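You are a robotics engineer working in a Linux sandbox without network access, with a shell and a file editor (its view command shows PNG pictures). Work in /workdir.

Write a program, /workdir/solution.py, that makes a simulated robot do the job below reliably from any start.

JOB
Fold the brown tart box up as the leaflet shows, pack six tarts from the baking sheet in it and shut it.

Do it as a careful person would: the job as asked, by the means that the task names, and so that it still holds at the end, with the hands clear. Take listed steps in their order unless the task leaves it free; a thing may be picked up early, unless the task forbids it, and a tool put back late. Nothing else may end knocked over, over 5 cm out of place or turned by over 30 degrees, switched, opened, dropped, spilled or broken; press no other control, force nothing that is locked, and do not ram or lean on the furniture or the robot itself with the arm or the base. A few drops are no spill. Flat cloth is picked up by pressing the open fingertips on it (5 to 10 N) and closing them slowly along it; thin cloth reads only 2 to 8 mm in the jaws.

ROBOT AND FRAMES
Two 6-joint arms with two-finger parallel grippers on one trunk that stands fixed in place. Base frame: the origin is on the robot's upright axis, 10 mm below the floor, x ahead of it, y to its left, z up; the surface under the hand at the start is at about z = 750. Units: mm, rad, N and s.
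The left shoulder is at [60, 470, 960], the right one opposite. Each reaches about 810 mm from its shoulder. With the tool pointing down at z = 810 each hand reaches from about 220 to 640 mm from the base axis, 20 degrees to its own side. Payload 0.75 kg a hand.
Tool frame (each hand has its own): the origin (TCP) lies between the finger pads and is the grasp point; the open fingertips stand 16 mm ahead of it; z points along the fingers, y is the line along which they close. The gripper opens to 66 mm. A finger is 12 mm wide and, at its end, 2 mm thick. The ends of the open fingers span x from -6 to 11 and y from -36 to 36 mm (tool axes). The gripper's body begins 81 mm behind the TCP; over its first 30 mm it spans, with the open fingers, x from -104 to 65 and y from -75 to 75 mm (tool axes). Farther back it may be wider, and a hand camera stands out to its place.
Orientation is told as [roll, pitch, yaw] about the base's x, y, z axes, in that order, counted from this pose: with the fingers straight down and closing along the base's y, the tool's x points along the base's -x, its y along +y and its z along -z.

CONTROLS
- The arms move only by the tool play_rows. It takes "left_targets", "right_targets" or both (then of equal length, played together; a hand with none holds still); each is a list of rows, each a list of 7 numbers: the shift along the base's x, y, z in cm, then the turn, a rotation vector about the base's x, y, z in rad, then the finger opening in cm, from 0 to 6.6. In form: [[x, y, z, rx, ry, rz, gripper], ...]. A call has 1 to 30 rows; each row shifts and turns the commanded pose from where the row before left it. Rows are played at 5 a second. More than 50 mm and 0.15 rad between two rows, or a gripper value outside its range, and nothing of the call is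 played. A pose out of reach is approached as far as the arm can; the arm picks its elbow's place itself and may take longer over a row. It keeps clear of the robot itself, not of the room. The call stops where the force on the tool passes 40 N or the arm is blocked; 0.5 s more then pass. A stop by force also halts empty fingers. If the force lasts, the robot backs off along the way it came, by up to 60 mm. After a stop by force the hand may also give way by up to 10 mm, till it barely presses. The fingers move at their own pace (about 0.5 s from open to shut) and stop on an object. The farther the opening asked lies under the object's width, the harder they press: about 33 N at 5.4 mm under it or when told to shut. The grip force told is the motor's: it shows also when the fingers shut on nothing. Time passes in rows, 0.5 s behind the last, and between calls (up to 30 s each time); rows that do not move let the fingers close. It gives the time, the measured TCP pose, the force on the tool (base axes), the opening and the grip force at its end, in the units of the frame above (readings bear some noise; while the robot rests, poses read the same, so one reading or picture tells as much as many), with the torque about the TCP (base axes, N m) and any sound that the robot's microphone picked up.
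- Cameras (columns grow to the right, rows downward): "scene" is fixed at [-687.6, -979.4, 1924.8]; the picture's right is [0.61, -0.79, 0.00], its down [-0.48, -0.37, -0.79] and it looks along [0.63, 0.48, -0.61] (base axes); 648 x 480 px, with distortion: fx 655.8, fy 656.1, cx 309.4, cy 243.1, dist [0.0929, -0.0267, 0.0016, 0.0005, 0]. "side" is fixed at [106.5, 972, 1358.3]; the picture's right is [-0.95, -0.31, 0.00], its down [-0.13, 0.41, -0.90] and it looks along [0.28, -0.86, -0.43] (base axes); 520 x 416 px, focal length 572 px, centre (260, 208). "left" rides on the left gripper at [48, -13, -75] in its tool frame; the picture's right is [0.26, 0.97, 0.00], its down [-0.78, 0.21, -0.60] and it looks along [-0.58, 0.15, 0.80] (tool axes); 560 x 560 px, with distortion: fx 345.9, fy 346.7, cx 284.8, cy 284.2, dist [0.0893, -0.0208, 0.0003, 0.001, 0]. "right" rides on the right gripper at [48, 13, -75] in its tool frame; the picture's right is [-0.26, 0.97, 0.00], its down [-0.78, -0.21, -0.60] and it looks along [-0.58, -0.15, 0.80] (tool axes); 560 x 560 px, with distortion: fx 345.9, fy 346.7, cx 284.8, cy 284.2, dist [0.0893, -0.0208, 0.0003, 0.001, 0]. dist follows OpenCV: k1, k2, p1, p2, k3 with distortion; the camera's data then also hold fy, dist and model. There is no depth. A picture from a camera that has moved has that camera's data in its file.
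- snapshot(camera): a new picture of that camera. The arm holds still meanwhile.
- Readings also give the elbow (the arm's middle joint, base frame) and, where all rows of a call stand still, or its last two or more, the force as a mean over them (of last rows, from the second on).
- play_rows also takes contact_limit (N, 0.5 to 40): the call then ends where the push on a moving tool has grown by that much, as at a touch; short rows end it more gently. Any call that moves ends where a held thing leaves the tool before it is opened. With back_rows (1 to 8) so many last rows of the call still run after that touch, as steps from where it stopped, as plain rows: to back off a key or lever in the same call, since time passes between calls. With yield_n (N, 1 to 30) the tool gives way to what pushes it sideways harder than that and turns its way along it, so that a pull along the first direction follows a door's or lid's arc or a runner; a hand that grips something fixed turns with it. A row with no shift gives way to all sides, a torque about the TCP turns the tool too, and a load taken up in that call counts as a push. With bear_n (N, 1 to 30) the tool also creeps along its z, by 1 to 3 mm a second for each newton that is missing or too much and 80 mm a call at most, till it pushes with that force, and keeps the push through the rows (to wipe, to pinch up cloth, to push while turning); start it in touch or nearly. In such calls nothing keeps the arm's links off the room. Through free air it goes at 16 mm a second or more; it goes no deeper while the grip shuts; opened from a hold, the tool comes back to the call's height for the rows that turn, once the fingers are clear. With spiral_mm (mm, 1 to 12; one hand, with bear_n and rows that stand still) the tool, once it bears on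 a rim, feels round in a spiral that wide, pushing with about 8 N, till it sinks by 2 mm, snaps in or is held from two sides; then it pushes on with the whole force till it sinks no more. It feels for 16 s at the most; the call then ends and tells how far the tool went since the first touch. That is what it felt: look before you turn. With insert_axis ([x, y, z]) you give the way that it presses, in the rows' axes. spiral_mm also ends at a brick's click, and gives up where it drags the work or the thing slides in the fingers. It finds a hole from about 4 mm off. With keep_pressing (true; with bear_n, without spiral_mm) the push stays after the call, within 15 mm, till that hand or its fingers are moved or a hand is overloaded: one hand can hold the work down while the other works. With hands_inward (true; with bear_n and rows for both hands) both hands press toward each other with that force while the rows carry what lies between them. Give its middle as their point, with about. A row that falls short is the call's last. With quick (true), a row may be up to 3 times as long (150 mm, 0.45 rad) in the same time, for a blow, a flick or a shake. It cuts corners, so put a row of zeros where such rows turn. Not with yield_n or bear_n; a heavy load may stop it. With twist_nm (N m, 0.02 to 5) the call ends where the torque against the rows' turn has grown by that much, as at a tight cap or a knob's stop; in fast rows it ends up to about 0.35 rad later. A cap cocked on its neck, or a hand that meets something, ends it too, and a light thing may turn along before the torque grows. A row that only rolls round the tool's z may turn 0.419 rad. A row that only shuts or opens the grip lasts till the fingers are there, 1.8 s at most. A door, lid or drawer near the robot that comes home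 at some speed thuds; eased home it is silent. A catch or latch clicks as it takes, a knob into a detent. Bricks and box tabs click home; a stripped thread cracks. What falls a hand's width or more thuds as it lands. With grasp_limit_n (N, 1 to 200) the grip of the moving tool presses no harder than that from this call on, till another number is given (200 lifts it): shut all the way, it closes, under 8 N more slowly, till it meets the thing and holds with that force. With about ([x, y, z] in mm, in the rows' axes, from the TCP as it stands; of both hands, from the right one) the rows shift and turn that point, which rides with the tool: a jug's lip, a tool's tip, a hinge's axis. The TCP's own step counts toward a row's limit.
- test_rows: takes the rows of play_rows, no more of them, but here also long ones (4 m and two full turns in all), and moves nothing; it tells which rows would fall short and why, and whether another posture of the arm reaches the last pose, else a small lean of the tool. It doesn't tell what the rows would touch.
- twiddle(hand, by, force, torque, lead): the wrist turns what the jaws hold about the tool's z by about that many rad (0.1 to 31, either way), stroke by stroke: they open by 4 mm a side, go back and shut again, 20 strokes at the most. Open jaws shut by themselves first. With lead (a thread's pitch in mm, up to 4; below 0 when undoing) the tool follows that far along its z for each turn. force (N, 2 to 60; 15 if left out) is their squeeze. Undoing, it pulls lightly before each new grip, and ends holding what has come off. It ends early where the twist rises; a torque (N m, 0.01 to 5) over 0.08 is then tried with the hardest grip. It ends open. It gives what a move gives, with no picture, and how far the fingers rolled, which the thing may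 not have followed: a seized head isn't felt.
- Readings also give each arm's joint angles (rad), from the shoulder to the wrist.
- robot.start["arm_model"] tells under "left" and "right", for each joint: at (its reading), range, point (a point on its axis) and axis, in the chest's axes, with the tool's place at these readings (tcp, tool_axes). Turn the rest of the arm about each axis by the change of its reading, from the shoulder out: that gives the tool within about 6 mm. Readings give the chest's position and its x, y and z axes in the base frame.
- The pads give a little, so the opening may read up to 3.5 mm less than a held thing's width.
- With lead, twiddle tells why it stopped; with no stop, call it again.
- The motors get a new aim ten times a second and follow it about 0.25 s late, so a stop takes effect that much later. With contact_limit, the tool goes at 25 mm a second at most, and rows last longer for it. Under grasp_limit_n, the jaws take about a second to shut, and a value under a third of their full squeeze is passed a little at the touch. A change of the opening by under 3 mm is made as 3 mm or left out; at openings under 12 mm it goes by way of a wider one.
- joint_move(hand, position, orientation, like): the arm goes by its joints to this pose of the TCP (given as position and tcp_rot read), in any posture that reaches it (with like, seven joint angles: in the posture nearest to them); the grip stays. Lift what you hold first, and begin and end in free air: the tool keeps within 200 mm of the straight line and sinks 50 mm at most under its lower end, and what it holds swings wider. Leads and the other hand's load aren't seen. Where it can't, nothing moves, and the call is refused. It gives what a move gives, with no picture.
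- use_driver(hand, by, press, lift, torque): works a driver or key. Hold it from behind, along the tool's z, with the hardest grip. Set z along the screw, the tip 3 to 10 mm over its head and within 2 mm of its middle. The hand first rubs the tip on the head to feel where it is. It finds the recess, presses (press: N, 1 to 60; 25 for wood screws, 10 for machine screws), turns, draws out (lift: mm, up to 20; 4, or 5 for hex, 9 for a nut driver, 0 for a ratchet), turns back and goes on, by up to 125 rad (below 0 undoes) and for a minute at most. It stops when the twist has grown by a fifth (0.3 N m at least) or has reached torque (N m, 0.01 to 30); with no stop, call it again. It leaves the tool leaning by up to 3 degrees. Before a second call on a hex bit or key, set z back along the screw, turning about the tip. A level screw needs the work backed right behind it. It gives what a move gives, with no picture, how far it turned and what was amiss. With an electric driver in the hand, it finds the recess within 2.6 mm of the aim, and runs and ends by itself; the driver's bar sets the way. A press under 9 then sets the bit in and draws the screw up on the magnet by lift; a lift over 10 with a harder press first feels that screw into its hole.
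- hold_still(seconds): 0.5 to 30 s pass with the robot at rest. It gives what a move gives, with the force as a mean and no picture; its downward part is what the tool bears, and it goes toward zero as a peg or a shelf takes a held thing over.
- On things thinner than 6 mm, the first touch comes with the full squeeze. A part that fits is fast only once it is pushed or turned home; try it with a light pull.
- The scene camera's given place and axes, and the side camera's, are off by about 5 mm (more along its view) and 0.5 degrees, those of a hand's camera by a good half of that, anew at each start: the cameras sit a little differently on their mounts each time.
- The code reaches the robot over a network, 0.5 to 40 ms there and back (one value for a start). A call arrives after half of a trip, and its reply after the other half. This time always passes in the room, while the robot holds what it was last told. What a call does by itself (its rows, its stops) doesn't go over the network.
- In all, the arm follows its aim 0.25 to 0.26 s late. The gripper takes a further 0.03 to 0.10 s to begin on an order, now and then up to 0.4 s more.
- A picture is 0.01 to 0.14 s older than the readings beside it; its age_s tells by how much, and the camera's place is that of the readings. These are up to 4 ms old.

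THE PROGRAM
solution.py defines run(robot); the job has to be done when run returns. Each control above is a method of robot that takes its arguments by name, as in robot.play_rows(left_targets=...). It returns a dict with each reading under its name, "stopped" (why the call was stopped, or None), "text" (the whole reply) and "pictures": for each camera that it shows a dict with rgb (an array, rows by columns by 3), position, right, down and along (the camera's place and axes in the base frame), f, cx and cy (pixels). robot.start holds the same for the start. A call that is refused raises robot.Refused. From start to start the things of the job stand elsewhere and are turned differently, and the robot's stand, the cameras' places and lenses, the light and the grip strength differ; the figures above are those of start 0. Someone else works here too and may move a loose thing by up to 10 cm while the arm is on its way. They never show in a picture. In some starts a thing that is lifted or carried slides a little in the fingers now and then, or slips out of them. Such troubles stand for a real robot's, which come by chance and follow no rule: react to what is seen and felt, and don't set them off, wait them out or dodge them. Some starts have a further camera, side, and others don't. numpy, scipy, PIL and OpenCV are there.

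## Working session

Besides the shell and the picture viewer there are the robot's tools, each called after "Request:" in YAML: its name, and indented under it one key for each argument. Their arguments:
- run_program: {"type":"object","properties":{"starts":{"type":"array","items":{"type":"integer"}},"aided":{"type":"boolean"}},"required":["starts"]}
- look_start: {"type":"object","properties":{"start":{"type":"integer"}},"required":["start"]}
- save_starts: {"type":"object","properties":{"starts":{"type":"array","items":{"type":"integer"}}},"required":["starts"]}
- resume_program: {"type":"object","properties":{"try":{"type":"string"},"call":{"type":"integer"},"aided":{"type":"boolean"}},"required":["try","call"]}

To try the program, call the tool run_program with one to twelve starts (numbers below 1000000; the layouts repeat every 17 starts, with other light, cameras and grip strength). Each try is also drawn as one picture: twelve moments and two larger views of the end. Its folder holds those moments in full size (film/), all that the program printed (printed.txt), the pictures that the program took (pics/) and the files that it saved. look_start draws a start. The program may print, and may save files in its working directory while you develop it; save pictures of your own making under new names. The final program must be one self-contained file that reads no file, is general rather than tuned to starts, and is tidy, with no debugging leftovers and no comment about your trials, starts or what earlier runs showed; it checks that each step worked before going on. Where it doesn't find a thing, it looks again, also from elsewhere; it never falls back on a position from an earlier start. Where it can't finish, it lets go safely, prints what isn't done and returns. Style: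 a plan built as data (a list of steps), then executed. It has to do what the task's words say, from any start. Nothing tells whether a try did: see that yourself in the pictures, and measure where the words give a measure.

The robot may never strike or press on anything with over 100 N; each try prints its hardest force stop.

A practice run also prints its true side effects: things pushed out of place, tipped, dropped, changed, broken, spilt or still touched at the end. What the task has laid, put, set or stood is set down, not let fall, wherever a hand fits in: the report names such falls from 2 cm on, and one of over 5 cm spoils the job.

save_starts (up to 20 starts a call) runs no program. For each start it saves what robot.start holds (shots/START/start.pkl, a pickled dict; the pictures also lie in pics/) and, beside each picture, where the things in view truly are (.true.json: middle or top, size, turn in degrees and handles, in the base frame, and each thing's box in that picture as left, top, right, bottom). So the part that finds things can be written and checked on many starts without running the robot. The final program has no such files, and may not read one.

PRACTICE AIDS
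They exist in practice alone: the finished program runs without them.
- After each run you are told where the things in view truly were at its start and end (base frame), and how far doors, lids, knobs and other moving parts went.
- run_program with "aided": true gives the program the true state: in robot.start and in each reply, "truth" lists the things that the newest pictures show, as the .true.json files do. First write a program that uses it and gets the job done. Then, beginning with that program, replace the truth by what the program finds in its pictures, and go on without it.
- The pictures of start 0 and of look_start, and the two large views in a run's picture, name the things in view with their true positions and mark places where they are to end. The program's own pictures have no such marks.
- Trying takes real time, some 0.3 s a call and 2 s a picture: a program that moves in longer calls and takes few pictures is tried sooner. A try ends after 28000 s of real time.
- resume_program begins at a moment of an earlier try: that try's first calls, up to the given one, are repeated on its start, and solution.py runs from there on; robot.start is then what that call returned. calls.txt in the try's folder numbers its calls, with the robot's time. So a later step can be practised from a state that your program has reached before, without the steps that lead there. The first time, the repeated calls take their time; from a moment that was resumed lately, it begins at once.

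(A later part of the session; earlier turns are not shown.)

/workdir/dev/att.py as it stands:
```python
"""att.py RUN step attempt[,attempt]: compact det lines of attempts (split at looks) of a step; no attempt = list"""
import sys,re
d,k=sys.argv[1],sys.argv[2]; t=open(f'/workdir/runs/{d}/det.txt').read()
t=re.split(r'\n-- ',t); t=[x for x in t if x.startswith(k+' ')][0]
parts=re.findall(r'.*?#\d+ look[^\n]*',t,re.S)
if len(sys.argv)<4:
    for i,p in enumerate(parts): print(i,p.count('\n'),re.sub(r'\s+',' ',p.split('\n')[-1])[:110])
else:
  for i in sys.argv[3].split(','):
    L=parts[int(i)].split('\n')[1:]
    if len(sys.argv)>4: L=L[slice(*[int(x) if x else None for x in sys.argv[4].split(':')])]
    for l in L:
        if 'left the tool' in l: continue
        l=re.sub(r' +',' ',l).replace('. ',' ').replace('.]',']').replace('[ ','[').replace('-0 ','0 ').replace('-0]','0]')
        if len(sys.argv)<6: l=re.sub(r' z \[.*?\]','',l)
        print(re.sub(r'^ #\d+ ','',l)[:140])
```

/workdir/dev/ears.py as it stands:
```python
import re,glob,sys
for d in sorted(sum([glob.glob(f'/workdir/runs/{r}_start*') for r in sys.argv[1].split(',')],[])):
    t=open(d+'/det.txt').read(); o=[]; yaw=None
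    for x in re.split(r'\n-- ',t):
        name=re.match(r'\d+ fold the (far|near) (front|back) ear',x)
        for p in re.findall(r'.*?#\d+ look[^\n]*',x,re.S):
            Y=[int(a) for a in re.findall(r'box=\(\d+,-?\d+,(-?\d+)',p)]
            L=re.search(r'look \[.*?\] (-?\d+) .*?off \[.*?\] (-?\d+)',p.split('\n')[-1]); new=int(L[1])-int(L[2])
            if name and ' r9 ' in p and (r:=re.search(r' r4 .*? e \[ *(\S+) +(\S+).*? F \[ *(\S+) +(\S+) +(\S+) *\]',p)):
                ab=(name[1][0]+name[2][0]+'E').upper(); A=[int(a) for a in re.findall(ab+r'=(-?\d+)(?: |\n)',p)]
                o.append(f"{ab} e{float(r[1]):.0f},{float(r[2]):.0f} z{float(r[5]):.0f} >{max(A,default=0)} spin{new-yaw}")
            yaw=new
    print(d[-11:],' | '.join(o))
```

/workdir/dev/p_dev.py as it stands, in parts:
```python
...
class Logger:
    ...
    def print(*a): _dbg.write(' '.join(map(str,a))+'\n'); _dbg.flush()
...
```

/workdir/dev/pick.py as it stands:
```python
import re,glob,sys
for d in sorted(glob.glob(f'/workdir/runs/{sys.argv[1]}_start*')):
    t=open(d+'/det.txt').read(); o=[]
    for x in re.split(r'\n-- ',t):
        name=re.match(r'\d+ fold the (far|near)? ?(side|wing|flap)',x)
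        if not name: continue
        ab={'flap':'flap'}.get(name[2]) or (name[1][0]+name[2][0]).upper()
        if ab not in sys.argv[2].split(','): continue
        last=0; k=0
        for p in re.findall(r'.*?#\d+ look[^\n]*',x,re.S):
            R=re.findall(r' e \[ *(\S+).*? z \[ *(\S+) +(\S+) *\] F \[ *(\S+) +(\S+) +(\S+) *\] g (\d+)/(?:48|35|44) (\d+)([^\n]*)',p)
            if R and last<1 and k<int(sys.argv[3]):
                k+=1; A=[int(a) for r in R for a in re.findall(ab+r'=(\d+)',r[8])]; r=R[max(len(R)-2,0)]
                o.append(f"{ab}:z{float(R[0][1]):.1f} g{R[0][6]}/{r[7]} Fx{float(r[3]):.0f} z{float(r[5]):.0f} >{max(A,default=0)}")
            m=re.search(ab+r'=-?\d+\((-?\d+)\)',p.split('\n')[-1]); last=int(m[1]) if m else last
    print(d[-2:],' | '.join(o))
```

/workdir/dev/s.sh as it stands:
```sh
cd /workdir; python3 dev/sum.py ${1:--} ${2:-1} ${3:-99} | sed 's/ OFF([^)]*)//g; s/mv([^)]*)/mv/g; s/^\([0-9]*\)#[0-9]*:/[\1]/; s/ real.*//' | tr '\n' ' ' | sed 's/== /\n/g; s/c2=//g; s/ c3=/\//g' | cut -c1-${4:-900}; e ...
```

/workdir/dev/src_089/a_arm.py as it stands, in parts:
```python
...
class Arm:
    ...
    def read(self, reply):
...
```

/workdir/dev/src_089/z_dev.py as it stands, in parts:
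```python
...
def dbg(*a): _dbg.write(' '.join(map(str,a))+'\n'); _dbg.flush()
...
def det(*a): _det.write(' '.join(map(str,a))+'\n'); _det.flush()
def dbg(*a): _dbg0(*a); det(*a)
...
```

```bash
cd /workdir && rm -rf dev/src_089 && cp -r src dev/src_089; sh dev/s.sh 089 1 20 1700 | sed -E 's/-?[0-9]+\((-?[0-9]+)\)/\1/g; s/ (FFE|NFE|FBE|NBE)=-?[0-9]+//g; s/(FS|NS|FW|NW|flap|c1|c3)=//g; s/T0 T1 T2 T3 T4 T5 T6/T/; s/#[0-9]+//g' | cut -c1-700; python3 dev/ears.py 089 | grep -o 'NFE[^|]*' | sed 's/.*>/>/' | tr '\n' ' '
```

```text
089_start28 [1] 5; 19; 41; 78; 88;  [2] mv 0; 0; 6; 30; 57; !40N BACK 73; 86;  [3] mv;;  [4];  [5];  [6];  [7]/6;/20;/43;/82;  [8] !40N BACK 5; !40N BACK 7; 26; 46;  [9] 87;  [10] 88;  [11] mv 45 1/75;  heard: click, click 90 80/99;  [12]  [13] mv 0; 8; 36; 91;  [14] mv 0; 5; 36; 93;  [15] 7; 32; 55;  [16] mv;;  [17];  [18] mv c4=-0 55; c4=25;  [19] mv ; T0 sight [-4. 2.] 0.21 sight [ 0. -2.] 0.22 T1 sight [1. 1.] 0.27 sight [-20. -10.] 0.07 TART:the tart is not where it was') T1 sight [-0. -0.] 0.28 sight [-1. -1.] 0.29 T2 sight [0. 0.] 0.27 sight [-2. -1.] 0.29 T3 sight [1. 1.] 0.26 sight [-1. -2.] 0.30 T4 sight [1. 0.] 0.28 sight [-1. -1.] 0.34 T5 sight [ 1. -1.] 0.29 sight [-0. -1.] 0.35
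089_start30 [1] mv 0; 8; 25; 49; 83;  [2] mv 0; 17; 39; mv 39; 81; 92;  [3];  [4] !40N BACK;;  [5];  [6];  [7] mv/0;/1;/2;/17;/35;/84;  [8] 15; 32; 49;  [9] 91;  [10] 83;  [11] mv 47 1/82;  heard: click, click 90 80/99;  [12]  [13] mv 0; 13; 43; 94;  [14] mv 0; !40N BACK 0; 8; 38; 91;  [15] 6; 24; 41; 54;  [16];  [17];  [18] mv c4=-0; c4=27;  [19] mv ; T0 sight [-1. 3.] 0.26 sight [-2. -0.] 0.27 T1 sight [-1. 1.] 0.34 sight [-1. -1.] 0.37 T2 sight [-2. 1.] 0.32 sight [-1. -0.] 0.31 T3 sight [2. 0.] 0.36 sight [-1. -0.] 0.38 T4 sight [ 2. -4.] 0.37 sight [-1. -1.] 0.41 T5 sight [ 8. -5.] 0.37 sight [-1. -1.] 0.40 T6  [20] c4=88 lid=93 87; end  t=2585 
089_start66 [1] 0; 1; !40N BACK 2; 14; mv 14; 35; 76; 84;  [2] mv 0; 0; 5; !40N BACK 5; 18; mv 18; 41; 81; 90;  [3] mv;;  [4];  [5];  [6];  [7] mv/0;/0;/0;/13;/34;/82;  [8] 13; 29; 45;  [9] 90;  [10] 84;  [11] mv 45 1/80;  heard: click, click 90 80/99;  [12]  [13] mv 0; 6; 26; 88;  [14] mv 0; 8; 36; 89; 99;  [15] 19; 44; 58;  [16];  [17];  [18] mv c4=-0; c4=26;  [19] mv ; T0 sight [-0. 1.] 0.29 sight [-0. -1.] 0.30 T1 sight [-0. 0.] 0.30 sight [-1. -0.] 0.32 T2 sight [1. 1.] 0.31 sight [-1. 0.] 0.31 T3 sight [0. 1.] 0.32 sight [-2. -0.] 0.32 T4 sight [4. 3.] 0.34 sight [-2. -0.] 0.35 T5 sight [ 1. -0.] 0.33 sight [-2. -0.] 0.34 T6  [20] c4=88 lid=94 86; end  t=2930 
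089_start68 [1] 7; 26; 54; 80; mv 80; !40N BACK 80; mv 80; 88;  [2] mv 0; 5; 19; 50; 86;  [3] mv;;  [4] mv;;  [5];  [6];  [7]/2;/2;/18;/43; !43N BACK/51;/83;  [8] 0; 16; 36;  [9] 87;  [10] 88;  [11] mv 34 1/83;  heard: click, click 90 81/98;  [12]  [13] mv 0; 8; 26; 87; 100;  [14] mv 0; 21; 86; 100;  [15] 0; 3; 21; 43; mv 43; 57;  [16] mv;;  [17];  [18] c4=20 lid=9 90;  [19] mv c4=19 lid=9; T0 sight [-2. 3.] 0.26 sight [-1. -2.] 0.27 T1 sight [-3. 2.] 0.26 sight [-1. -2.] 0.31 T2 sight [-4. 2.] 0.27 TART:the tart is not where it was') T2 sight [-4. 2.] 0.27 sight [-1. -0.] 0.27 T3 sight [ 3. -1.] 0.29 sight [-0. -0.] 0.37 T4 sight [ 2. -1.] 0.29 sight [-0. -2.] 0.37 T5 sight [ 1. -0.] 0.29 s
089_start69 [1] 5; 20; 41; 82;  [2] mv 0; 5; 20; 51; 86;  [3] mv;;  [4] mv;;  [5];  [6];  [7] mv/0;/0;/12;/30;/77;  [8] 16; 34;  [9] 86;  [10] 83;  [11] mv 31 1/78;  heard: click, click 90 81/98;  [12]  [13] mv 0; 5; 24; 70; 98;  [14] mv 0; 0; 0; 0; 0; mv 0; 6; 36; 86; 99;  [15] 6; 28; mv 28; 54;  [16] mv;;  [17];  [18] mv c4=-0; c4=27;  [19] mv ; T0 sight [-3. 1.] 0.29 sight [-1. -1.] 0.32 T1 sight [-1. -0.] 0.35 sight [-1. -1.] 0.38 T2 sight [-0. 2.] 0.30 sight [-1. 0.] 0.30 T3 sight [-0. 0.] 0.38 sight [-1. -0.] 0.40 T4 sight [ 2. -2.] 0.39 sight [-0. 0.] 0.43 T5 sight [-4. 1.] 0.39 sight [-1. -0.] 0.40 T6  [20] c4=88 lid=95 85; end  t=2836 
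089_start70 [1] 0; 8; 30; 58; 85;  [2] mv 0; !42N BACK 4; mv 5; 22; mv 22; 41; mv 40; 80; 87;  [3] mv;;  [4] mv;;  [5];  [6] mv;;  [7]/5;/18;/35;/81;  [8] 15; mv 15; 29; 48;  [9] 88;  [10] 85;  [11] mv 45 1/78;  heard: click, click 90 81/98;  [12]  [13] mv 0; 0; 9; 40; 95;  [14] mv 0; 7; 31; 86; 100;  [15] 7; mv 7; 26; 58;  [16] mv;;  [17] mv 95; 56 95;  [18] c4=28;  [19] mv 56; T0 sight [-2. 0.] 0.22 sight [0. 0.] 0.23 T1 sight [-0. 1.] 0.26 sight [-1. 0.] 0.30 T2 sight [1. 1.] 0.23 sight [-1. -1.] 0.27 T3 sight [ 1. -0.] 0.22 sight [ 1. -1.] 0.25 T4 sight [-0. 0.] 0.25 sight [-1. -1.] 0.30 T5 sight [-6. 2.] 0.30 sight [-0. 0.] 0.35 T6  [20] c4=88 lid=94 86 99; end  t=2815 
089_start77 [1] mv 0; !40N BACK 3; stay(5) 18; 39; mv !40N BACK 38; 79; mv 79; 85;  [2] mv 0; 5; !40N BACK 24; 53 0; 84 0;  [3] 0;  [4] 0;  [5] 0;  [6];  [7] mv/0;/16;/37;/79;  [8] 14; 32;  [9] 84;  [10] 85;  [11] mv 26 1/79;  heard: click, click 90 81/98;  [12]  [13] mv 0; 8; 34; 90;  [14] mv 0; 16; !40N BACK 38; 91;  [15] 19; 42; 58;  [16] mv;;  [17] 58;  [18] mv c4=-0; c4=25;  [19] mv ; stay(1) T0 sight [-3. 2.] 0.27 sight [ 1. -1.] 0.30 T1 sight [0. 1.] 0.34 sight [-0. 0.] 0.33 T2 sight [-1. 1.] 0.29 sight [-1. -0.] 0.28 T3 sight [ 1. -2.] 0.37 TART:the tart is not where it was') T3 sight [-2. 2.] 0.37 sight [-1. -1.] 0.40 T4 sight [ 1. -2.] 0.38 sight [-1. -2.] 0.42 T5 sight [ 1. -1.] 0
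089_start78 [1] mv 0; 8; 26; 43; 84;  [2] mv 0; !40N BACK 7; 26; 54; mv 53; 83;  [3];  [4];  [5];  [6] !40N BACK;  [7] mv/0;/16;/39;/80;  [8] 15; 31;  [9] 84;  [10] 85;  [11] mv 24 2/80; 35 1/80;  heard: click, click 90 81/98;  [12]  [13] mv 0; 7; 34; 94;  [14] mv 0; 6; 36; 93;  [15] 0; 7; 33; 57;  [16];  [17];  [18] mv c4=0; c4=29;  [19] mv ; T0 sight [-0. 1.] 0.32 sight [ 0. -0.] 0.29 T1 sight [-2. 1.] 0.34 sight [-0. -0.] 0.36 T2 sight [-0. 1.] 0.27 sight [ 0. -1.] 0.30 T3 sight [-0. 0.] 0.33 sight [-0. -0.] 0.36 T4 sight [4. 2.] 0.30 sight [-0. -1.] 0.35 T5 sight [0. 0.] 0.35 sight [-1. -0.] 0.37 T6  [20] c4=88 lid=93 87; end  t=2449 
089_start80 [1] mv 0; 6; 19; 41; 82;  [2] mv 0; 7; 27; mv 27; 56; mv 56; 84;  [3];  [4];  [5];  [6];  [7] mv/-0;/2;/17;/41; !42N BACK/53;/86;  [8] !40N BACK 7; 21; 36;  [9] 85;  [10] 83;  [11] mv 33 1/87;  heard: click, click 90 81/98;  [12]  [13] mv 0; 7; 36; 95;  [14] 7; 35; 91;  [15] 7; 35; 56;  [16];  [17];  [18] mv c4=0; c4=27;  [19] mv ; T0 sight [-2. 2.] 0.30 sight [-2. 0.] 0.28 T1 sight [3. 1.] 0.33 sight [-1. 0.] 0.36 T2 sight [-1. 2.] 0.30 sight [-0. -0.] 0.34 T3 sight [-1. 1.] 0.35 sight [-1. 0.] 0.37 T4 sight [ 2. -1.] 0.35 sight [-1. 0.] 0.39 T5 sight [ 2. -8.] 0.36 sight [-1. 0.] 0.39 T6  [20] c4=88 lid=94 86 90; end  t=2490 
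089_start84 [1] mv 0; 7; 24; 49; 81; 81;  [2] mv 0; 6; 27; 55; 83;  [3];  [4];  [5];  [6];  [7]/15;/32;/77;  [8] 14; 32;  [9] 83;  [10] 81;  [11] mv 29 1/77;  right hand out of reach, approached as f BACK('the arm fell short')  heard: click, click 90 80/99 72/579; 90 80/99;  [12]  [13] mv 0; 8; 26; 90;  [14] mv 0; 0; 0; 0; 0; 7; 38; 92;  [15] mv 1; 19; 45; 58;  [16] mv;;  [17];  [18] mv c4=-0; c4=26;  [19] mv ; stay(-1000) mv ; mv ; T0 sight [-3. 2.] 0.25 sight [ 0. -1.] 0.25 T1 sight [-2. 0.] 0.22 sight [-1. -1.] 0.23 T2 sight [-2. 2.] 0.26 sight [-1. -0.] 0.26 T3 sight [ 0. -1.] 0.33 sight [-0. -0.] 0.33 T4 sight [2. 1.] 0.33 sight [-1. -1.] 0.36 T5 sight [ 7. -5.] 0.36 sight [ 0. -0.] 0.3
089_start89 [1] 8; 30; 78; 87;  [2] mv 0; 7; mv 7; 28; 59; 85;  [3] mv;;  [4] mv; !40N BACK 40/417;; mv; 29/407;;  [5] mv;;  [6] mv;;  [7] mv/0;/18;/39;/85;  [8] mv 0; 16; 34 82; 34;  [9] mv 78; 85;  [10] mv 87; 87;  [11] mv 30 2/85;  heard: click, click 90 80/99; 90 80/99;  [12]  [13] mv 0; 20; 57; 99;  [14] mv 0; 5; 24; 90;  [15] 10; 42; 59;  [16] mv 99 424/741; 99 404/717; 99 400/716; 99 398/712; 99 424/728; 99 416/720; 99 405/719; 99 414/721;  [17] mv;;;;  [18] c4=27; c4=27;  [19] mv ; T0 sight [-2. 0.] 0.24 sight [-0. -1.] 0.29 T1 sight [-0. 0.] 0.31 sight [-1. -0.] 0.34 T2 sight [-1. 1.] 0.28 sight [-1. -0.] 0.28 T2 sight [ 0. -0.] 0.32 sight [-1. 0.] 0.35 T3 sight [3. 2.] 0.32 sight [
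089_start93 [1] mv 0; 5; 20; 39; 81; 87;  [2] mv 0; 7; 29; 56; 85;  [3];  [4];  [5];  [6];  [7]/4;/17;/32;/79;  [8] !40N BACK 1; mv 0; !40N BACK 1; !40N BACK 0; !40N BACK 1; 12; 28;  [9] 86;  [10] 88;  [11] mv 23 1/79; 42 1/79;  heard: click, click 90 81/98;  [12]  [13] mv 0; 8; 32; 91;  [14] mv 0; 6; 36; 94;  [15] 8; 34; 58;  [16] mv;;  [17];  [18] mv c4=-0; c4=27;  [19] stay(-1001) mv ; stay(-2) T0 sight [-1. 8.] 0.25 sight [-2. 5.] 0.29 T1 sight [-4. 2.] 0.26 sight [ 1. -1.] 0.31 T2 sight [-1. 5.] 0.25 sight [ 1. -1.] 0.26 T2 sight [-7. -2.] 0.27 sight [ 0. -1.] 0.30 T3 sight [ 1. -2.] 0.29 sight [ 1. -0.] 0.40 T4 sight [3. 1.] 0.39 sight [-0. 1.] 0.43 T5  [20] mv c4=25 lid=-1 58; c4=88 l

>146 spin-15  >146 spin-8  >149 spin-12  >149 spin-14  >146 spin-10  >148 spin-8  >137 spin-7  >149 spin-9  >150 spin0  >150 spin-1  >132 spin-31  >149 spin0  
```

```bash
cd /workdir && python3 - <<'EOF'
import re,glob,numpy as np
A=[]
for d in sorted(glob.glob('runs/089_*')):
    L=open(d+'/dbg.txt').read().split('\n')
    for i,l in enumerate(L):
        if l.startswith('  held'):
            m=re.search(r'sight \[ *(\S+) +(\S+) *\] (\S+)',L[i-1])
            if m: A.append([float(x) for x in m.groups()])
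            else: print(d,L[i-1])
        if '!! tart' in l: print(d,L[i-3:i+1])
A=np.array(A); print(len(A),np.abs(A[:,:2]).max(0),np.sort(A[:,2])[:5])
EOF
```

```text
runs/089_start28 ['  grips [508. 234.] 3 [-50, -130, 9]', '  sight [1. 1.] 0.27', '  sight [-20. -10.] 0.07', "  !! tart: Stopped('the tart is not where it was')"]
runs/089_start68 ['  loose 3 25 20 19', '  grips [488.  99.] 2 [-50, -30, 27]', '  sight [-4.  2.] 0.27', "  !! tart: Stopped('the tart is not where it was')"]
runs/089_start77 ['  loose 2 22 17', '  grips [454.  94.] 3 [-50, -60, 9]', '  sight [ 1. -2.] 0.37', "  !! tart: Stopped('the tart is not where it was')"]
72 [2. 5.] [0.22 0.23 0.23 0.25 0.25]
```

```bash
cd /workdir && python3 dev/att.py 089_start93 8 0,2,5 | cut -c1-130 | awk 'length>0' | grep -v '^r[2-9][0-9] ' | head -70; python3 dev/pick.py 089 NW 5 | grep -E '^(69|84)'
```

```text
r0 [0 132 78] e [0 -1 0] F [-7 -4 1] g 66/65 0 
 glance [0.1 -0.3] -0.0 112/112 off [-5 0] -0
r1 [-1 131 21] e [-1 -2 0] F [1 1 3] g 66/65 0 
r2 [-2 106 10] e [-2 0 -1] F [9 4 -5] g 66/65 0 box=(452,-305,12) O [2 0.4 0 ]
r3 [1 105 3] e [-1 -2 0] F [1 1 11] g 66/65 0 O [2 0.4 0.3]
r4 [1 105 3] e [-1 -1 2] F [4 4 23] g 66/65 0 
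r5 [2 105 2] e [-1 -1 2] F [-2 2 26] g 66/65 0 
r6 [1 105 2] e [-1 -2 1] F [5 6 24] g 66/65 1 
r7 [1 105 2] e [-1 -2 1] F [4 5 20] g 66/65 0 
r8 [1 105 1] e [-1 -2 0] F [5 5 24] g 66/65 0 
r9 [1 105 1] e [-1 -2 -1] F [8 7 23] g 66/65 0 
r10 [1 105 1] e [-1 -2 -1] F [4 6 25] g 66/65 0 
r17 [1 104 2] e [-1 -3 0] F [5 5 25] g 63/48 18 c3=89 c2=3
r18 [1 103 4] e [-1 -3 -1] F [7 8 23] g 63/48 18 c1=5
r19 [1 103 5] e [-1 -3 -1] F [7 9 24] g 63/48 17 c1=7
#687 TEXT stopped in row 1 (right hand): the force on the tool passed its limit at 40 N (the readings are from after the stop); th
 !! back off: Stopped('stopped in row 1 (right hand): the force on the tool passed its limit at 40 N (the readings are from after 
#695 look [451 -322] 13 467/535 off [-5 0] 0 c1=1(1)
r0 [-1 135 78] e [-1 3 0] F [-7 -5 1] g 66/65 0 
 glance [0.1 -0.4] -0.1 105/108 off [-5 -1] 0
r1 [-2 133 21] e [-2 1 0] F [1 1 3] g 66/65 0 
r2 [-1 107 9] e [-1 0 -2] F [9 6 -5] g 66/65 1 box=(456,-321,2) O [0.9 -0.2 0 ]
r3 [1 106 3] e [0 0 0] F [-3 -3 10] g 65/65 0 box=(456,-322,1) O [0.9 -0.2 0.2]
r4 [1 106 2] e [0 0 2] F [4 4 21] g 65/65 0 
r5 [1 106 2] e [0 0 2] F [3 5 27] g 65/65 0 
r6 [1 106 2] e [0 0 1] F [5 6 23] g 66/65 0 
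r7 [1 106 2] e [0 0 1] F [3 6 23] g 66/65 0 
r8 [1 106 1] e [0 0 0] F [5 6 22] g 66/65 0 
r9 [1 105 1] e [0 -1 -1] F [7 9 24] g 65/65 0 c3=79
r10 [1 105 1] e [0 -1 0] F [7 8 24] g 65/65 0 c1=1
r17 [1 104 2] e [0 -2 0] F [2 5 26] g 63/48 18 c3=88 c2=4 c1=0
r18 [1 104 3] e [0 -2 -1] F [7 9 21] g 63/48 18 c1=4
r19 [1 104 5] e [0 -2 -1] F [8 10 26] g 63/48 17 c1=6
#742 TEXT stopped in row 1 (right hand): the force on the tool passed its limit at 40 N (the readings are from after the stop); th
 !! back off: Stopped('stopped in row 1 (right hand): the force on the tool passed its limit at 40 N (the readings are from after 
#750 look [451 -338] 3 531/585 off [-5 -1] 0 c1=3(1)
r0 [-2 127 77] e [0 1 -1] F [-5 -3 2] g 66/65 0 
 glance [-0.7 -0.2] -0.1 107/109 off [-6 -1] 0
r1 [-3 126 21] e [-1 1 0] F [2 2 4] g 66/65 0 
r2 [-3 105 9] e [-1 1 -2] F [9 6 -4] g 66/65 0 box=(459,-362,3) O [-1.7 -3.5 0 ]
r3 [-3 103 3] e [-1 0 0] F [-3 -1 14] g 65/65 0 c1=0 box=(459,-364,3) O [-1.7 -3.5 -0.1]
r4 [-3 103 2] e [-1 0 2] F [0 1 29] g 65/65 0 
r5 [-3 103 2] e [-1 0 2] F [1 4 32] g 65/65 0 
r6 [-3 103 2] e [-1 0 2] F [-3 1 24] g 65/65 0 
r7 [-3 103 2] e [-1 0 1] F [1 3 22] g 65/65 0 
r8 [-3 103 1] e [-1 0 0] F [3 4 21] g 66/65 0 box=(459,-365,3)
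r9 [-3 102 1] e [-2 0 0] F [5 6 23] g 65/65 0 
r10 [-3 102 1] e [-1 0 0] F [3 6 24] g 65/65 0 
r17 [-3 103 1] e [-2 0 0] F [3 6 26] g 55/48 15 c3=88 c2=4 box=(459,-367,3)
r18 [-3 103 2] e [-2 0 0] F [6 7 24] g 55/48 15 c1=2
r19 [-3 103 3] e [-2 1 -1] F [5 7 23] g 55/48 15 c1=4
#859 look [456 -373] 6 576/611 off [-6 0] 0 c1=13(12)
69 NW:z-0.7 g37/8 Fx-6 z23 >0 | NW:z-0.4 g36/4 Fx-5 z31 >0 | NW:z0.1 g50/19 Fx-12 z26 >15 | NW:z-0.5 g38/8 Fx-4 z25 >0 | NW:z0.6 g48/13 Fx-14 z25 >21
84 NW:z-0.3 g38/9 Fx-8 z28 >0 | NW:z-0.4 g37/6 Fx-8 z36 >0 | NW:z-0.7 g40/12 Fx-2 z33 >0 | NW:z-0.5 g37/5 Fx-9 z29 >0 | NW:z0.7 g49/16 Fx-14 z23 >24
```

```bash
cd /workdir && python3 dev/att.py 089_start84 14 1,2,5 | cut -c1-120 | grep -v '^r[2-9][0-9] ' | grep -v '^r[01] '| head -60; python3 dev/att.py 089_start69 14 1 | cut -c1-120 | grep -v '^r[2-9][0-9] '
```

```text
 glance [0.3 -0.5] -0.2 185/220 off [-3 0] -1
r2 [-125 -225 9] e [-2 -1 -2] F [-1 -1 3] g 52/52 0 O [2.2 0.7 0 ]
r3 [-116 -222 6] e [4 1 3] F [-6 -3 28] g 53/52 2 O [2.2 0.7 3.4]
r4 [-117 -223 6] e [3 1 3] F [-7 -2 23] g 52/52 0 
r5 [-117 -223 6] e [3 1 2] F [-9 -3 29] g 52/52 0 
r6 [-117 -223 6] e [3 1 2] F [-8 -2 28] g 52/52 1 
r7 [-117 -223 5] e [3 1 1] F [-7 -1 26] g 52/52 0 
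r8 [-117 -223 5] e [3 1 1] F [-5 -1 22] g 52/52 0 
r9 [-117 -222 5] e [3 1 0] F [-4 -2 23] g 52/52 0 
r10 [-117 -222 4] e [3 1 0] F [-3 0 20] g 52/52 0 
r11 [-117 -223 4] e [3 1 -1] F [-4 0 23] g 52/52 0 
r12 [-117 -223 4] e [3 1 -2] F [-2 0 20] g 51/52 0 
r17 [-122 -223 3] e [-2 1 -2] F [-8 0 28] g 38/35 9 box=(484,-135,-1)
#977 look [496 -137] -3 551/592 off [-3 0] 0 c2=90(80) c3=90(99) NW=2(0)
 glance [-0.5 0.1] -0.0 191/221 off [-3 0] 0
r2 [-125 -225 9] e [-2 -1 -2] F [1 0 3] g 52/52 0 O [2.1 1.5 0 ]
r3 [-117 -222 6] e [3 1 3] F [-10 -5 24] g 52/52 2 O [2.1 1.5 2.9]
r4 [-118 -222 5] e [2 1 2] F [-10 -2 25] g 52/52 1 
r5 [-118 -222 5] e [2 0 2] F [-7 -1 29] g 52/52 2 
r6 [-118 -222 5] e [2 1 1] F [-8 -2 29] g 52/52 1 
r7 [-118 -222 5] e [2 1 1] F [-8 -3 29] g 52/52 0 
r8 [-118 -222 5] e [2 1 1] F [-5 -1 24] g 52/52 0 
r9 [-118 -222 4] e [2 1 0] F [-6 -1 23] g 52/52 0 
r17 [-124 -222 3] e [-4 1 -1] F [-8 0 36] g 37/35 6 box=(500,-137,-3)
#1000 look [504 -135] -1 473/530 off [-2 1] 0 c2=90(80) c3=90(99) NW=4(0)
 glance [0.4 0 ] -0.1 174/222 off [-3 1] -1
r2 [-126 -227 10] e [-1 -1 -2] F [1 1 3] g 52/52 0 O [-1.4 -1.8 0 ]
r3 [-120 -225 4] e [4 1 1] F [-3 0 14] g 53/52 2 O [-1.4 -1.8 0.9]
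r4 [-120 -225 3] e [4 1 2] F [-8 0 25] g 53/52 0 
r5 [-120 -225 3] e [4 1 2] F [-7 -1 25] g 52/52 0 
r6 [-120 -225 3] e [4 1 2] F [-7 0 27] g 52/52 0 
r7 [-120 -225 3] e [4 1 1] F [-6 -1 27] g 52/52 0 
r8 [-120 -225 2] e [4 1 0] F [-6 -1 25] g 52/52 0 
r9 [-120 -225 2] e [4 1 0] F [-6 0 24] g 52/52 0 
r10 [-120 -225 2] e [4 1 0] F [-8 -1 24] g 52/52 0 
r11 [-120 -225 2] e [3 1 0] F [-6 0 22] g 52/52 0 
r17 [-120 -225 2] e [3 1 0] F [-6 0 24] g 49/35 22 box=(518,-132,2)
r18 [-120 -225 4] e [1 1 -1] F [-10 0 26] g 49/35 18 NW=4
r19 [-120 -225 5] e [2 1 0] F [-11 -1 25] g 49/35 18 NW=6
#1108 look [519 -130] 2 513/551 off [-3 1] 0 c2=90(80) c3=90(99) NW=10(7)
r0 [-123 -224 79] e [0 0 1] F [7 5 -2] g 52/52 0 
 glance [-0.4 0.5] -0.0 144/213 off [0 2] -0
r1 [-123 -224 21] e [-1 0 0] F [2 2 3] g 52/52 0 
r2 [-124 -224 11] e [-1 0 -1] F [1 0 4] g 52/52 0 O [1.5 0.1 0 ]
r3 [-116 -219 6] e [5 5 3] F [-1 -1 10] g 52/52 0 box=(403,-29,6) O [1.5 0.1 2.6]
r4 [-117 -219 5] e [4 5 2] F [-5 0 17] g 52/52 0 
r5 [-116 -219 5] e [4 5 2] F [-3 1 23] g 52/52 0 
r6 [-116 -219 5] e [4 5 2] F [-4 0 20] g 51/52 0 
r7 [-116 -219 4] e [4 5 1] F [-3 1 18] g 51/52 0 
r8 [-116 -219 4] e [4 5 0] F [-1 2 22] g 51/52 0 
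r9 [-117 -219 4] e [4 5 0] F [-2 1 20] g 51/52 0 
r10 [-116 -219 3] e [4 5 -1] F [-2 3 21] g 51/52 0 
r11 [-116 -219 3] e [4 5 -1] F [-1 2 19] g 51/52 0 
r12 [-117 -220 3] e [4 4 -2] F [-1 2 17] g 51/52 0 box=(403,-30,6)
r17 [-123 -220 2] e [-2 4 -3] F [-6 3 23] g 37/35 8 box=(404,-30,6)
#1105 look [408 -29] 7 516/581 off [0 1] 0 c2=90(81) c3=90(98) NW=1(0)
```

```bash
cd /workdir && cat > dev/corr.py <<'EOF'
import re,glob,sys,numpy as np
np.set_printoptions(precision=1,suppress=True,linewidth=200)
D={}
for d in sorted(sum([glob.glob(f'/workdir/runs/{r}_start*') for r in sys.argv[1].split(',')],[])):
    for x in re.split(r'\n-- ',open(d+'/det.txt').read())[1:]:
        k=int(x.split()[0])
        for m in re.finditer(r' r1 [^\n]*? e \[ *(\S+) +(\S+) +(\S+) *\][^\n]*\n[^\n]* r2 [^\n]*? e \[ *(\S+) +(\S+) +(\S+) *\][^\n]* O [^\n]*\n[^\n]* r3 [^\n]*? e \[ *(\S+) +(\S+) +(\S+) *\][^\n]* O ',x):
            v=np.array([float(a) for a in m.groups()]); out={1:(1,0),2:(-1,0),7:(0,1),8:(0,1),13:(1,0),14:(-1,0),15:(0,-1)}.get(k)
            if out: D.setdefault(k,[]).append((v[0:2]@out,v[3:5]@out,v[6:8]@out,v[8]))
for k,v in sorted(D.items()):
    v=np.array(v); tot=v[:,2]-v[:,1]
    print(k,len(v),'r1 %.1f±%.1f r2 %.1f±%.1f r3 %.1f±%.1f total %.1f±%.1f'%(v[:,0].mean(),v[:,0].std(),v[:,1].mean(),v[:,1].std(),v[:,2].mean(),v[:,2].std(),tot.mean(),tot.std()),'| by r2:',*[f"{a}:{tot[v[:,1]==a].mean():.1f}±{tot[v[:,1]==a].std():.1f}({(v[:,1]==a).sum()})" for a in range(-4,5) if (v[:,1]==a).any()])
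EOF
python3 dev/corr.py 082,088,089
```

```text
1 65 r1 -0.4±1.5 r2 -0.9±1.6 r3 0.9±1.1 total 1.8±2.0 | by r2: -4:6.0±0.0(1) -3:3.9±0.7(9) -2:3.2±1.2(15) -1:1.6±1.2(20) 0:0.8±1.2(10) 1:0.2±0.4(4) 2:0.0±0.0(1) 3:-2.2±1.2(5)
2 56 r1 0.3±0.8 r2 0.5±1.0 r3 0.1±1.2 total -0.4±1.2 | by r2: -1:0.2±0.7(10) 0:0.2±0.9(18) 1:-0.5±1.1(21) 2:-2.3±1.4(6) 3:0.0±0.0(1)
7 71 r1 -0.8±1.4 r2 -1.0±1.6 r3 1.2±1.5 total 2.2±2.0 | by r2: -4:4.0±0.0(1) -3:3.6±1.3(7) -2:3.2±1.0(12) -1:2.7±1.7(23) 0:1.3±1.5(17) 1:-0.2±1.1(4) 2:-1.0±0.7(4) 3:-1.0±0.0(1)
8 44 r1 -0.1±1.3 r2 0.5±1.0 r3 -0.1±1.4 total -0.6±1.0 | by r2: -1:-0.3±0.7(7) 0:-0.8±1.0(14) 1:-0.9±0.9(15) 2:-0.1±1.1(8)
13 46 r1 -0.4±1.0 r2 -0.8±1.1 r3 0.6±1.8 total 1.4±1.7 | by r2: -3:-0.5±0.5(2) -2:2.2±1.7(12) -1:1.6±1.7(11) 0:1.4±1.5(15) 1:0.0±0.6(6)
14 84 r1 1.2±1.6 r2 1.3±1.7 r3 -0.3±2.3 total -1.6±2.8 | by r2: -2:0.3±0.5(3) -1:0.4±1.0(10) 0:0.2±0.7(13) 1:-0.9±1.8(22) 2:-2.3±2.7(20) 3:-5.2±3.4(6) 4:-4.9±3.2(7)
15 53 r1 0.5±1.7 r2 0.5±1.8 r3 0.6±1.9 total 0.0±1.1 | by r2: -4:1.0±0.0(1) -2:0.2±0.4(5) -1:-0.1±0.9(9) 0:0.5±1.1(14) 1:0.0±0.7(8) 2:0.1±1.1(9) 3:-1.5±0.5(2) 4:-0.8±1.9(5)
```

```bash
cd /workdir && sed -n '/^-- 4/,/^-- 5/p' runs/089_start89/det.txt | cut -c1-140 | sed -E 's/ z \[[^]]*\]//; s/\.([] ])/\1/g; s/ +/ /g' | head -42; sed -n '/^-- 16/,/^-- 19/p' runs/089_start89/dbg.txt | cut -c1-140 | sed -E 's/ z \[[^]]*\]//; s/\.([] ])/\1/g; s/ +/ /g' | head -30
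```

```text
-- 4 fold the near front ear in #387 t=645
 place -14 -> 24 [ 380 -168] -10 True
 #388 r0 [107 -2 82] e [ 1 -2 -1] F [-1 1 2] g 45/45 0 
 glance [ 0.5 -0 ] 0.2 57/61 off [11 2] 0
 #391 r1 [106 -2 23] e [ 0 -2 -0] F [2 0 3] g 45/45 0 
 #392 r2 [106 -2 22] e [-0 -2 -2] F [-2 0 4] g 2/0 23 FS=90
 #393 r3 [140 -22 22] e [-0 -1 -1] F [-10 -5 3] g 2/0 23 box=(370,-171,-9)
 #395 r4 [140 -22 21] e [-0 -1 -2] F [ 4 2 -1] g 44/45 0 FS=87
 #396 r5 [141 -22 82] e [ 0 -1 -1] F [ 2 1 -4] g 44/45 0 
#402 look [ 380 -168] -9 377/405 off [10 5] -0 NFE=-9(-9)
 #403 r0 [-116 56 115] e [ 0 -1 -2] F [ 5 8 -3] g 66/66 0 
 glance [ 1.4 -0.5] 0.5 101/152 off [11 4] 0
 #406 r1 [-116 56 11] e [-0 -0 -1] F [1 2 3] g 66/66 0 
 #407 r2 [-116 56 5] e [ 1 -1 -1] F [ 1 1 25] g 65/66 0 
 #408 r3 [-108 65 6] e [ 2 -1 -1] F [-4 -6 24] g 65/66 0 
 #409 r4 [-95 72 5] e [ 1 -2 -1] F [ -3 -10 25] g 66/66 1 NFE=11 NS=101
 #410 r5 [-82 71 6] e [ 4 -1 -1] F [ 3 4 19] g 61/58 6 NFE=12 NS=100 box=(355,-193,-26)
#411 TEXT stopped in row 2 (right hand): the force on the tool passed its limit at 40 N (the readings are from after the stop); the commande
 !! back off: Stopped('stopped in row 2 (right hand): the force on the tool passed its limit at 40 N (the readings are from after the stop)
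#419 look [ 365 -189] -10 40/417 off [ 6 25] 23 NFE=39(2)
#434 look [ 357 -203] -33 367/449 off [7 9] 0 NFE=2(2)
 place -3 -> 24 [ 380 -198] -10 True
 #435 r0 [-107 39 83] e [-1 -1 -1] F [0 1 3] g 45/45 0 
 glance [ 1.3 -0.6] 0.4 80/115 off [9 8] 1
 #438 r1 [-105 39 23] e [ 1 -1 -0] F [-0 1 3] g 45/45 0 
 #439 r2 [-106 39 23] e [ 0 -1 -0] F [0 2 5] g 2/0 23 NS=91 box=(347,-206,-32)
 #440 r3 [-96 12 24] e [ 1 -0 0] F [-0 8 -5] g 2/0 23 box=(370,-203,-11)
 #442 r4 [-96 12 23] e [ 1 -0 -0] F [ 0 -1 1] g 44/45 0 NS=85 box=(370,-203,-10)
 #443 r5 [-96 11 83] e [ 1 -2 -1] F [-0 0 -6] g 44/45 0 
#449 look [ 380 -199] -10 377/396 off [10 5] -0 NFE=2(2)
 #450 r0 [-116 56 117] e [-0 -1 0] F [ 5 9 -3] g 66/66 0 
 glance [ 4.4 -1.1] 0.3 112/154 off [14 4] -0
 #453 r1 [-117 56 12] e [-0 -1 -0] F [0 1 3] g 66/66 0 
 #454 r2 [-116 55 5] e [ 0 -1 -1] F [ 0 -1 22] g 65/66 0 
 #455 r3 [-108 64 5] e [ 1 -2 -1] F [-2 -4 22] g 65/66 0 
 #456 r4 [-97 71 6] e [ 0 -3 -1] F [ -4 -12 24] g 66/66 0 c1=-1 NFE=11 NS=103 box=(370,-203,-11)
 #457 r5 [-86 71 6] e [ 0 -0 -0] F [ 3 4 21] g 60/58 7 NFE=12 NS=101 box=(356,-223,-26)
 #458 r6 [-79 63 5] e [ 2 -1 -1] F [ 2 1 14] g 48/44 8 c1=0 NFE=22 NS=95 NBE=18 box=(328,-247,-44)
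 #459 r7 [-75 53 4] e [ 4 -2 -1] F [ 6 6 18] g 31/30 0 NFE=86 NS=89 NBE=24 box=(327,-247,-45)
#460 TEXT stopped in row 6 (right hand): the held thing left the tool; the commanded pose is now the measured one
 #461 r8 [-77 45 3] e [ 3 -4 -1] F [ 1 -3 26] g 16/18 1 NFE=132 NS=81 NBE=28
#462 TEXT stopped in row 6 (right hand): the held thing left the tool; the commanded pose is now the measured one
-- 16 press the far back ear in #1316 t=2205
 place -1001 -> 22 [ 340 -282] -16 True
 glance [-1.6 0.1] 0.2 71/99 off [11 -1] 0
#1331 look [ 355 -279] -13 424/741 off [21 5] 0 c2=90(80) c3=90(100) FBE=82(82) FW=113(99)
#1346 look [ 354 -278] -13 404/717 off [20 5] 0 c2=90(80) c3=90(100) FBE=81(82) FW=112(99)
#1361 look [ 354 -278] -13 400/716 off [20 5] 0 c2=90(80) c3=90(100) FBE=81(82) FW=111(99)
#1376 look [ 353 -278] -13 398/712 off [20 6] 0 c2=90(79) c3=90(100) FBE=81(82) FW=110(99)
 glance [-10.1 -1.8] 0.1 192/218 off [9 4] 0
#1393 look [ 354 -279] -13 424/728 off [20 5] 0 c2=90(79) c3=90(100) FBE=93(96) FW=110(99)
#1408 look [ 353 -279] -13 416/720 off [20 5] 0 c2=90(79) c3=90(100) FBE=93(96) FW=110(99)
#1423 look [ 353 -278] -13 405/719 off [19 5] 0 c2=90(79) c3=90(100) FBE=93(96) FW=109(99)
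#1438 look [ 354 -279] -13 414/721 off [20 5] 0 c2=90(79) c3=90(100) FBE=93(96) FW=110(99)
-- 17 press the near back ear in #1438 t=2532
 place -25 -> 23 [ 400 -210] -10 True
 glance [-10.8 -2.4] -0.1 67/91 off [9 3] 0
#1453 look [ 393 -210] -11 452/600 off [10 3] -0 c2=90(79) c3=90(100) NBE=82(82)
#1468 look [ 393 -210] -11 440/613 off [11 3] -0 c2=90(79) c3=90(100) NBE=82(82)
 glance [-1 -0.4] -0.0 180/221 off [10 3] -0
#1485 look [ 393 -210] -11 471/626 off [11 4] -0 c2=90(79) c3=90(100) NBE=92(92)
#1500 look [ 393 -210] -11 453/620 off [11 4] -0 c2=90(79) c3=90(100) NBE=92(92)
-- 18 fold the back wall up #1500 t=2674
 glance [-1.3 -0.5] -0.0 179/222 off [10 3] -0
 glance [1.5 0.8] 0.1 139/148 off [11 4] -0
#1523 look [ 395 -210] -10 657/897 off [10 5] 1 c2=90(80) c3=90(99) c4=26(27)
#1538 look [ 395 -210] -10 643/899 off [10 5] 1 c2=90(80) c3=90(99) c4=26(27)
-- 19 pack six tarts #1538 t=2776
```

```bash
cd /workdir; ls; ls dev src; wc -l src/*; cat dev/mk.sh; cat dev/r2.py
```

```text
dbg.txt
det.txt
dev
lst.py
pics
runs
shots
solution.py
src
start0
dev:
S.py
V.npy
att.py
ba.py
cal.py
cam.py
corr.py
det.sh
dry.py
e1.py
e10.py
e11.py
e12.py
e13.py
e14.py
e15.py
e16.py
e17.py
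e18.py
e19.py
e2.py
e20.py
e21.py
e3.py
e4.py
e5.py
e6.py
e7.py
e8.py
e9.py
ears.py
ed.py
fit0.py
fits12.pkl
fits13.pkl
fits5.pkl
fits7.pkl
fl.py
fs.py
g1.py
g2.py
getpic.py
half.json
hinges.py
kfit.py
kfit2.py
kin.py
last.sh
lib.py
lib0.py
lib1.py
lib2.py
lp.py
mk.sh
mk2.sh
mkcal.py
mont.py
mosaic.npy
mosaic.py
p_arm.py
p_box.py
p_dev.py
p_fold.py
pick.py
plot.py
r1.py
r2.py
r3.py
r4.py
r5.py
r6.py
r7.py
r8.py
s.sh
sfit.py
sfit2.py
src_089
st.py
sum.py
t1.py
t10.py
t2.py
t28.py
t3.py
t4.py
t5.py
t6.py
t7.py
t8.py
t9.py
tips.py
top.py
v.py
v8.py
x1.py
x10.py
x11.py
x12.py
x13.py
x14.py
x15.py
x16.py
x17.py
x18.py
x2.py
x3.py
x4.py
x5.py
x6.py
x7.py
x8.py
x9.py
y1.py
y1t.py
y2.py

src:
a_arm.py
b_box.py
c_see.py
d_room.py
e_bench.py
f_folds.py
g_work.py
h_tarts.py
i_plan.py
z_dev.py
   316 src/a_arm.py
   121 src/b_box.py
   260 src/c_see.py
    68 src/d_room.py
   174 src/e_bench.py
   417 src/f_folds.py
   193 src/g_work.py
   224 src/h_tarts.py
    50 src/i_plan.py
    83 src/z_dev.py
  1906 total
cd /workdir; cat src/[a-z]_*.py $(for f in "$@"; do echo dev/$f; done) > solution.py
def run(robot): dev_run(robot)
```

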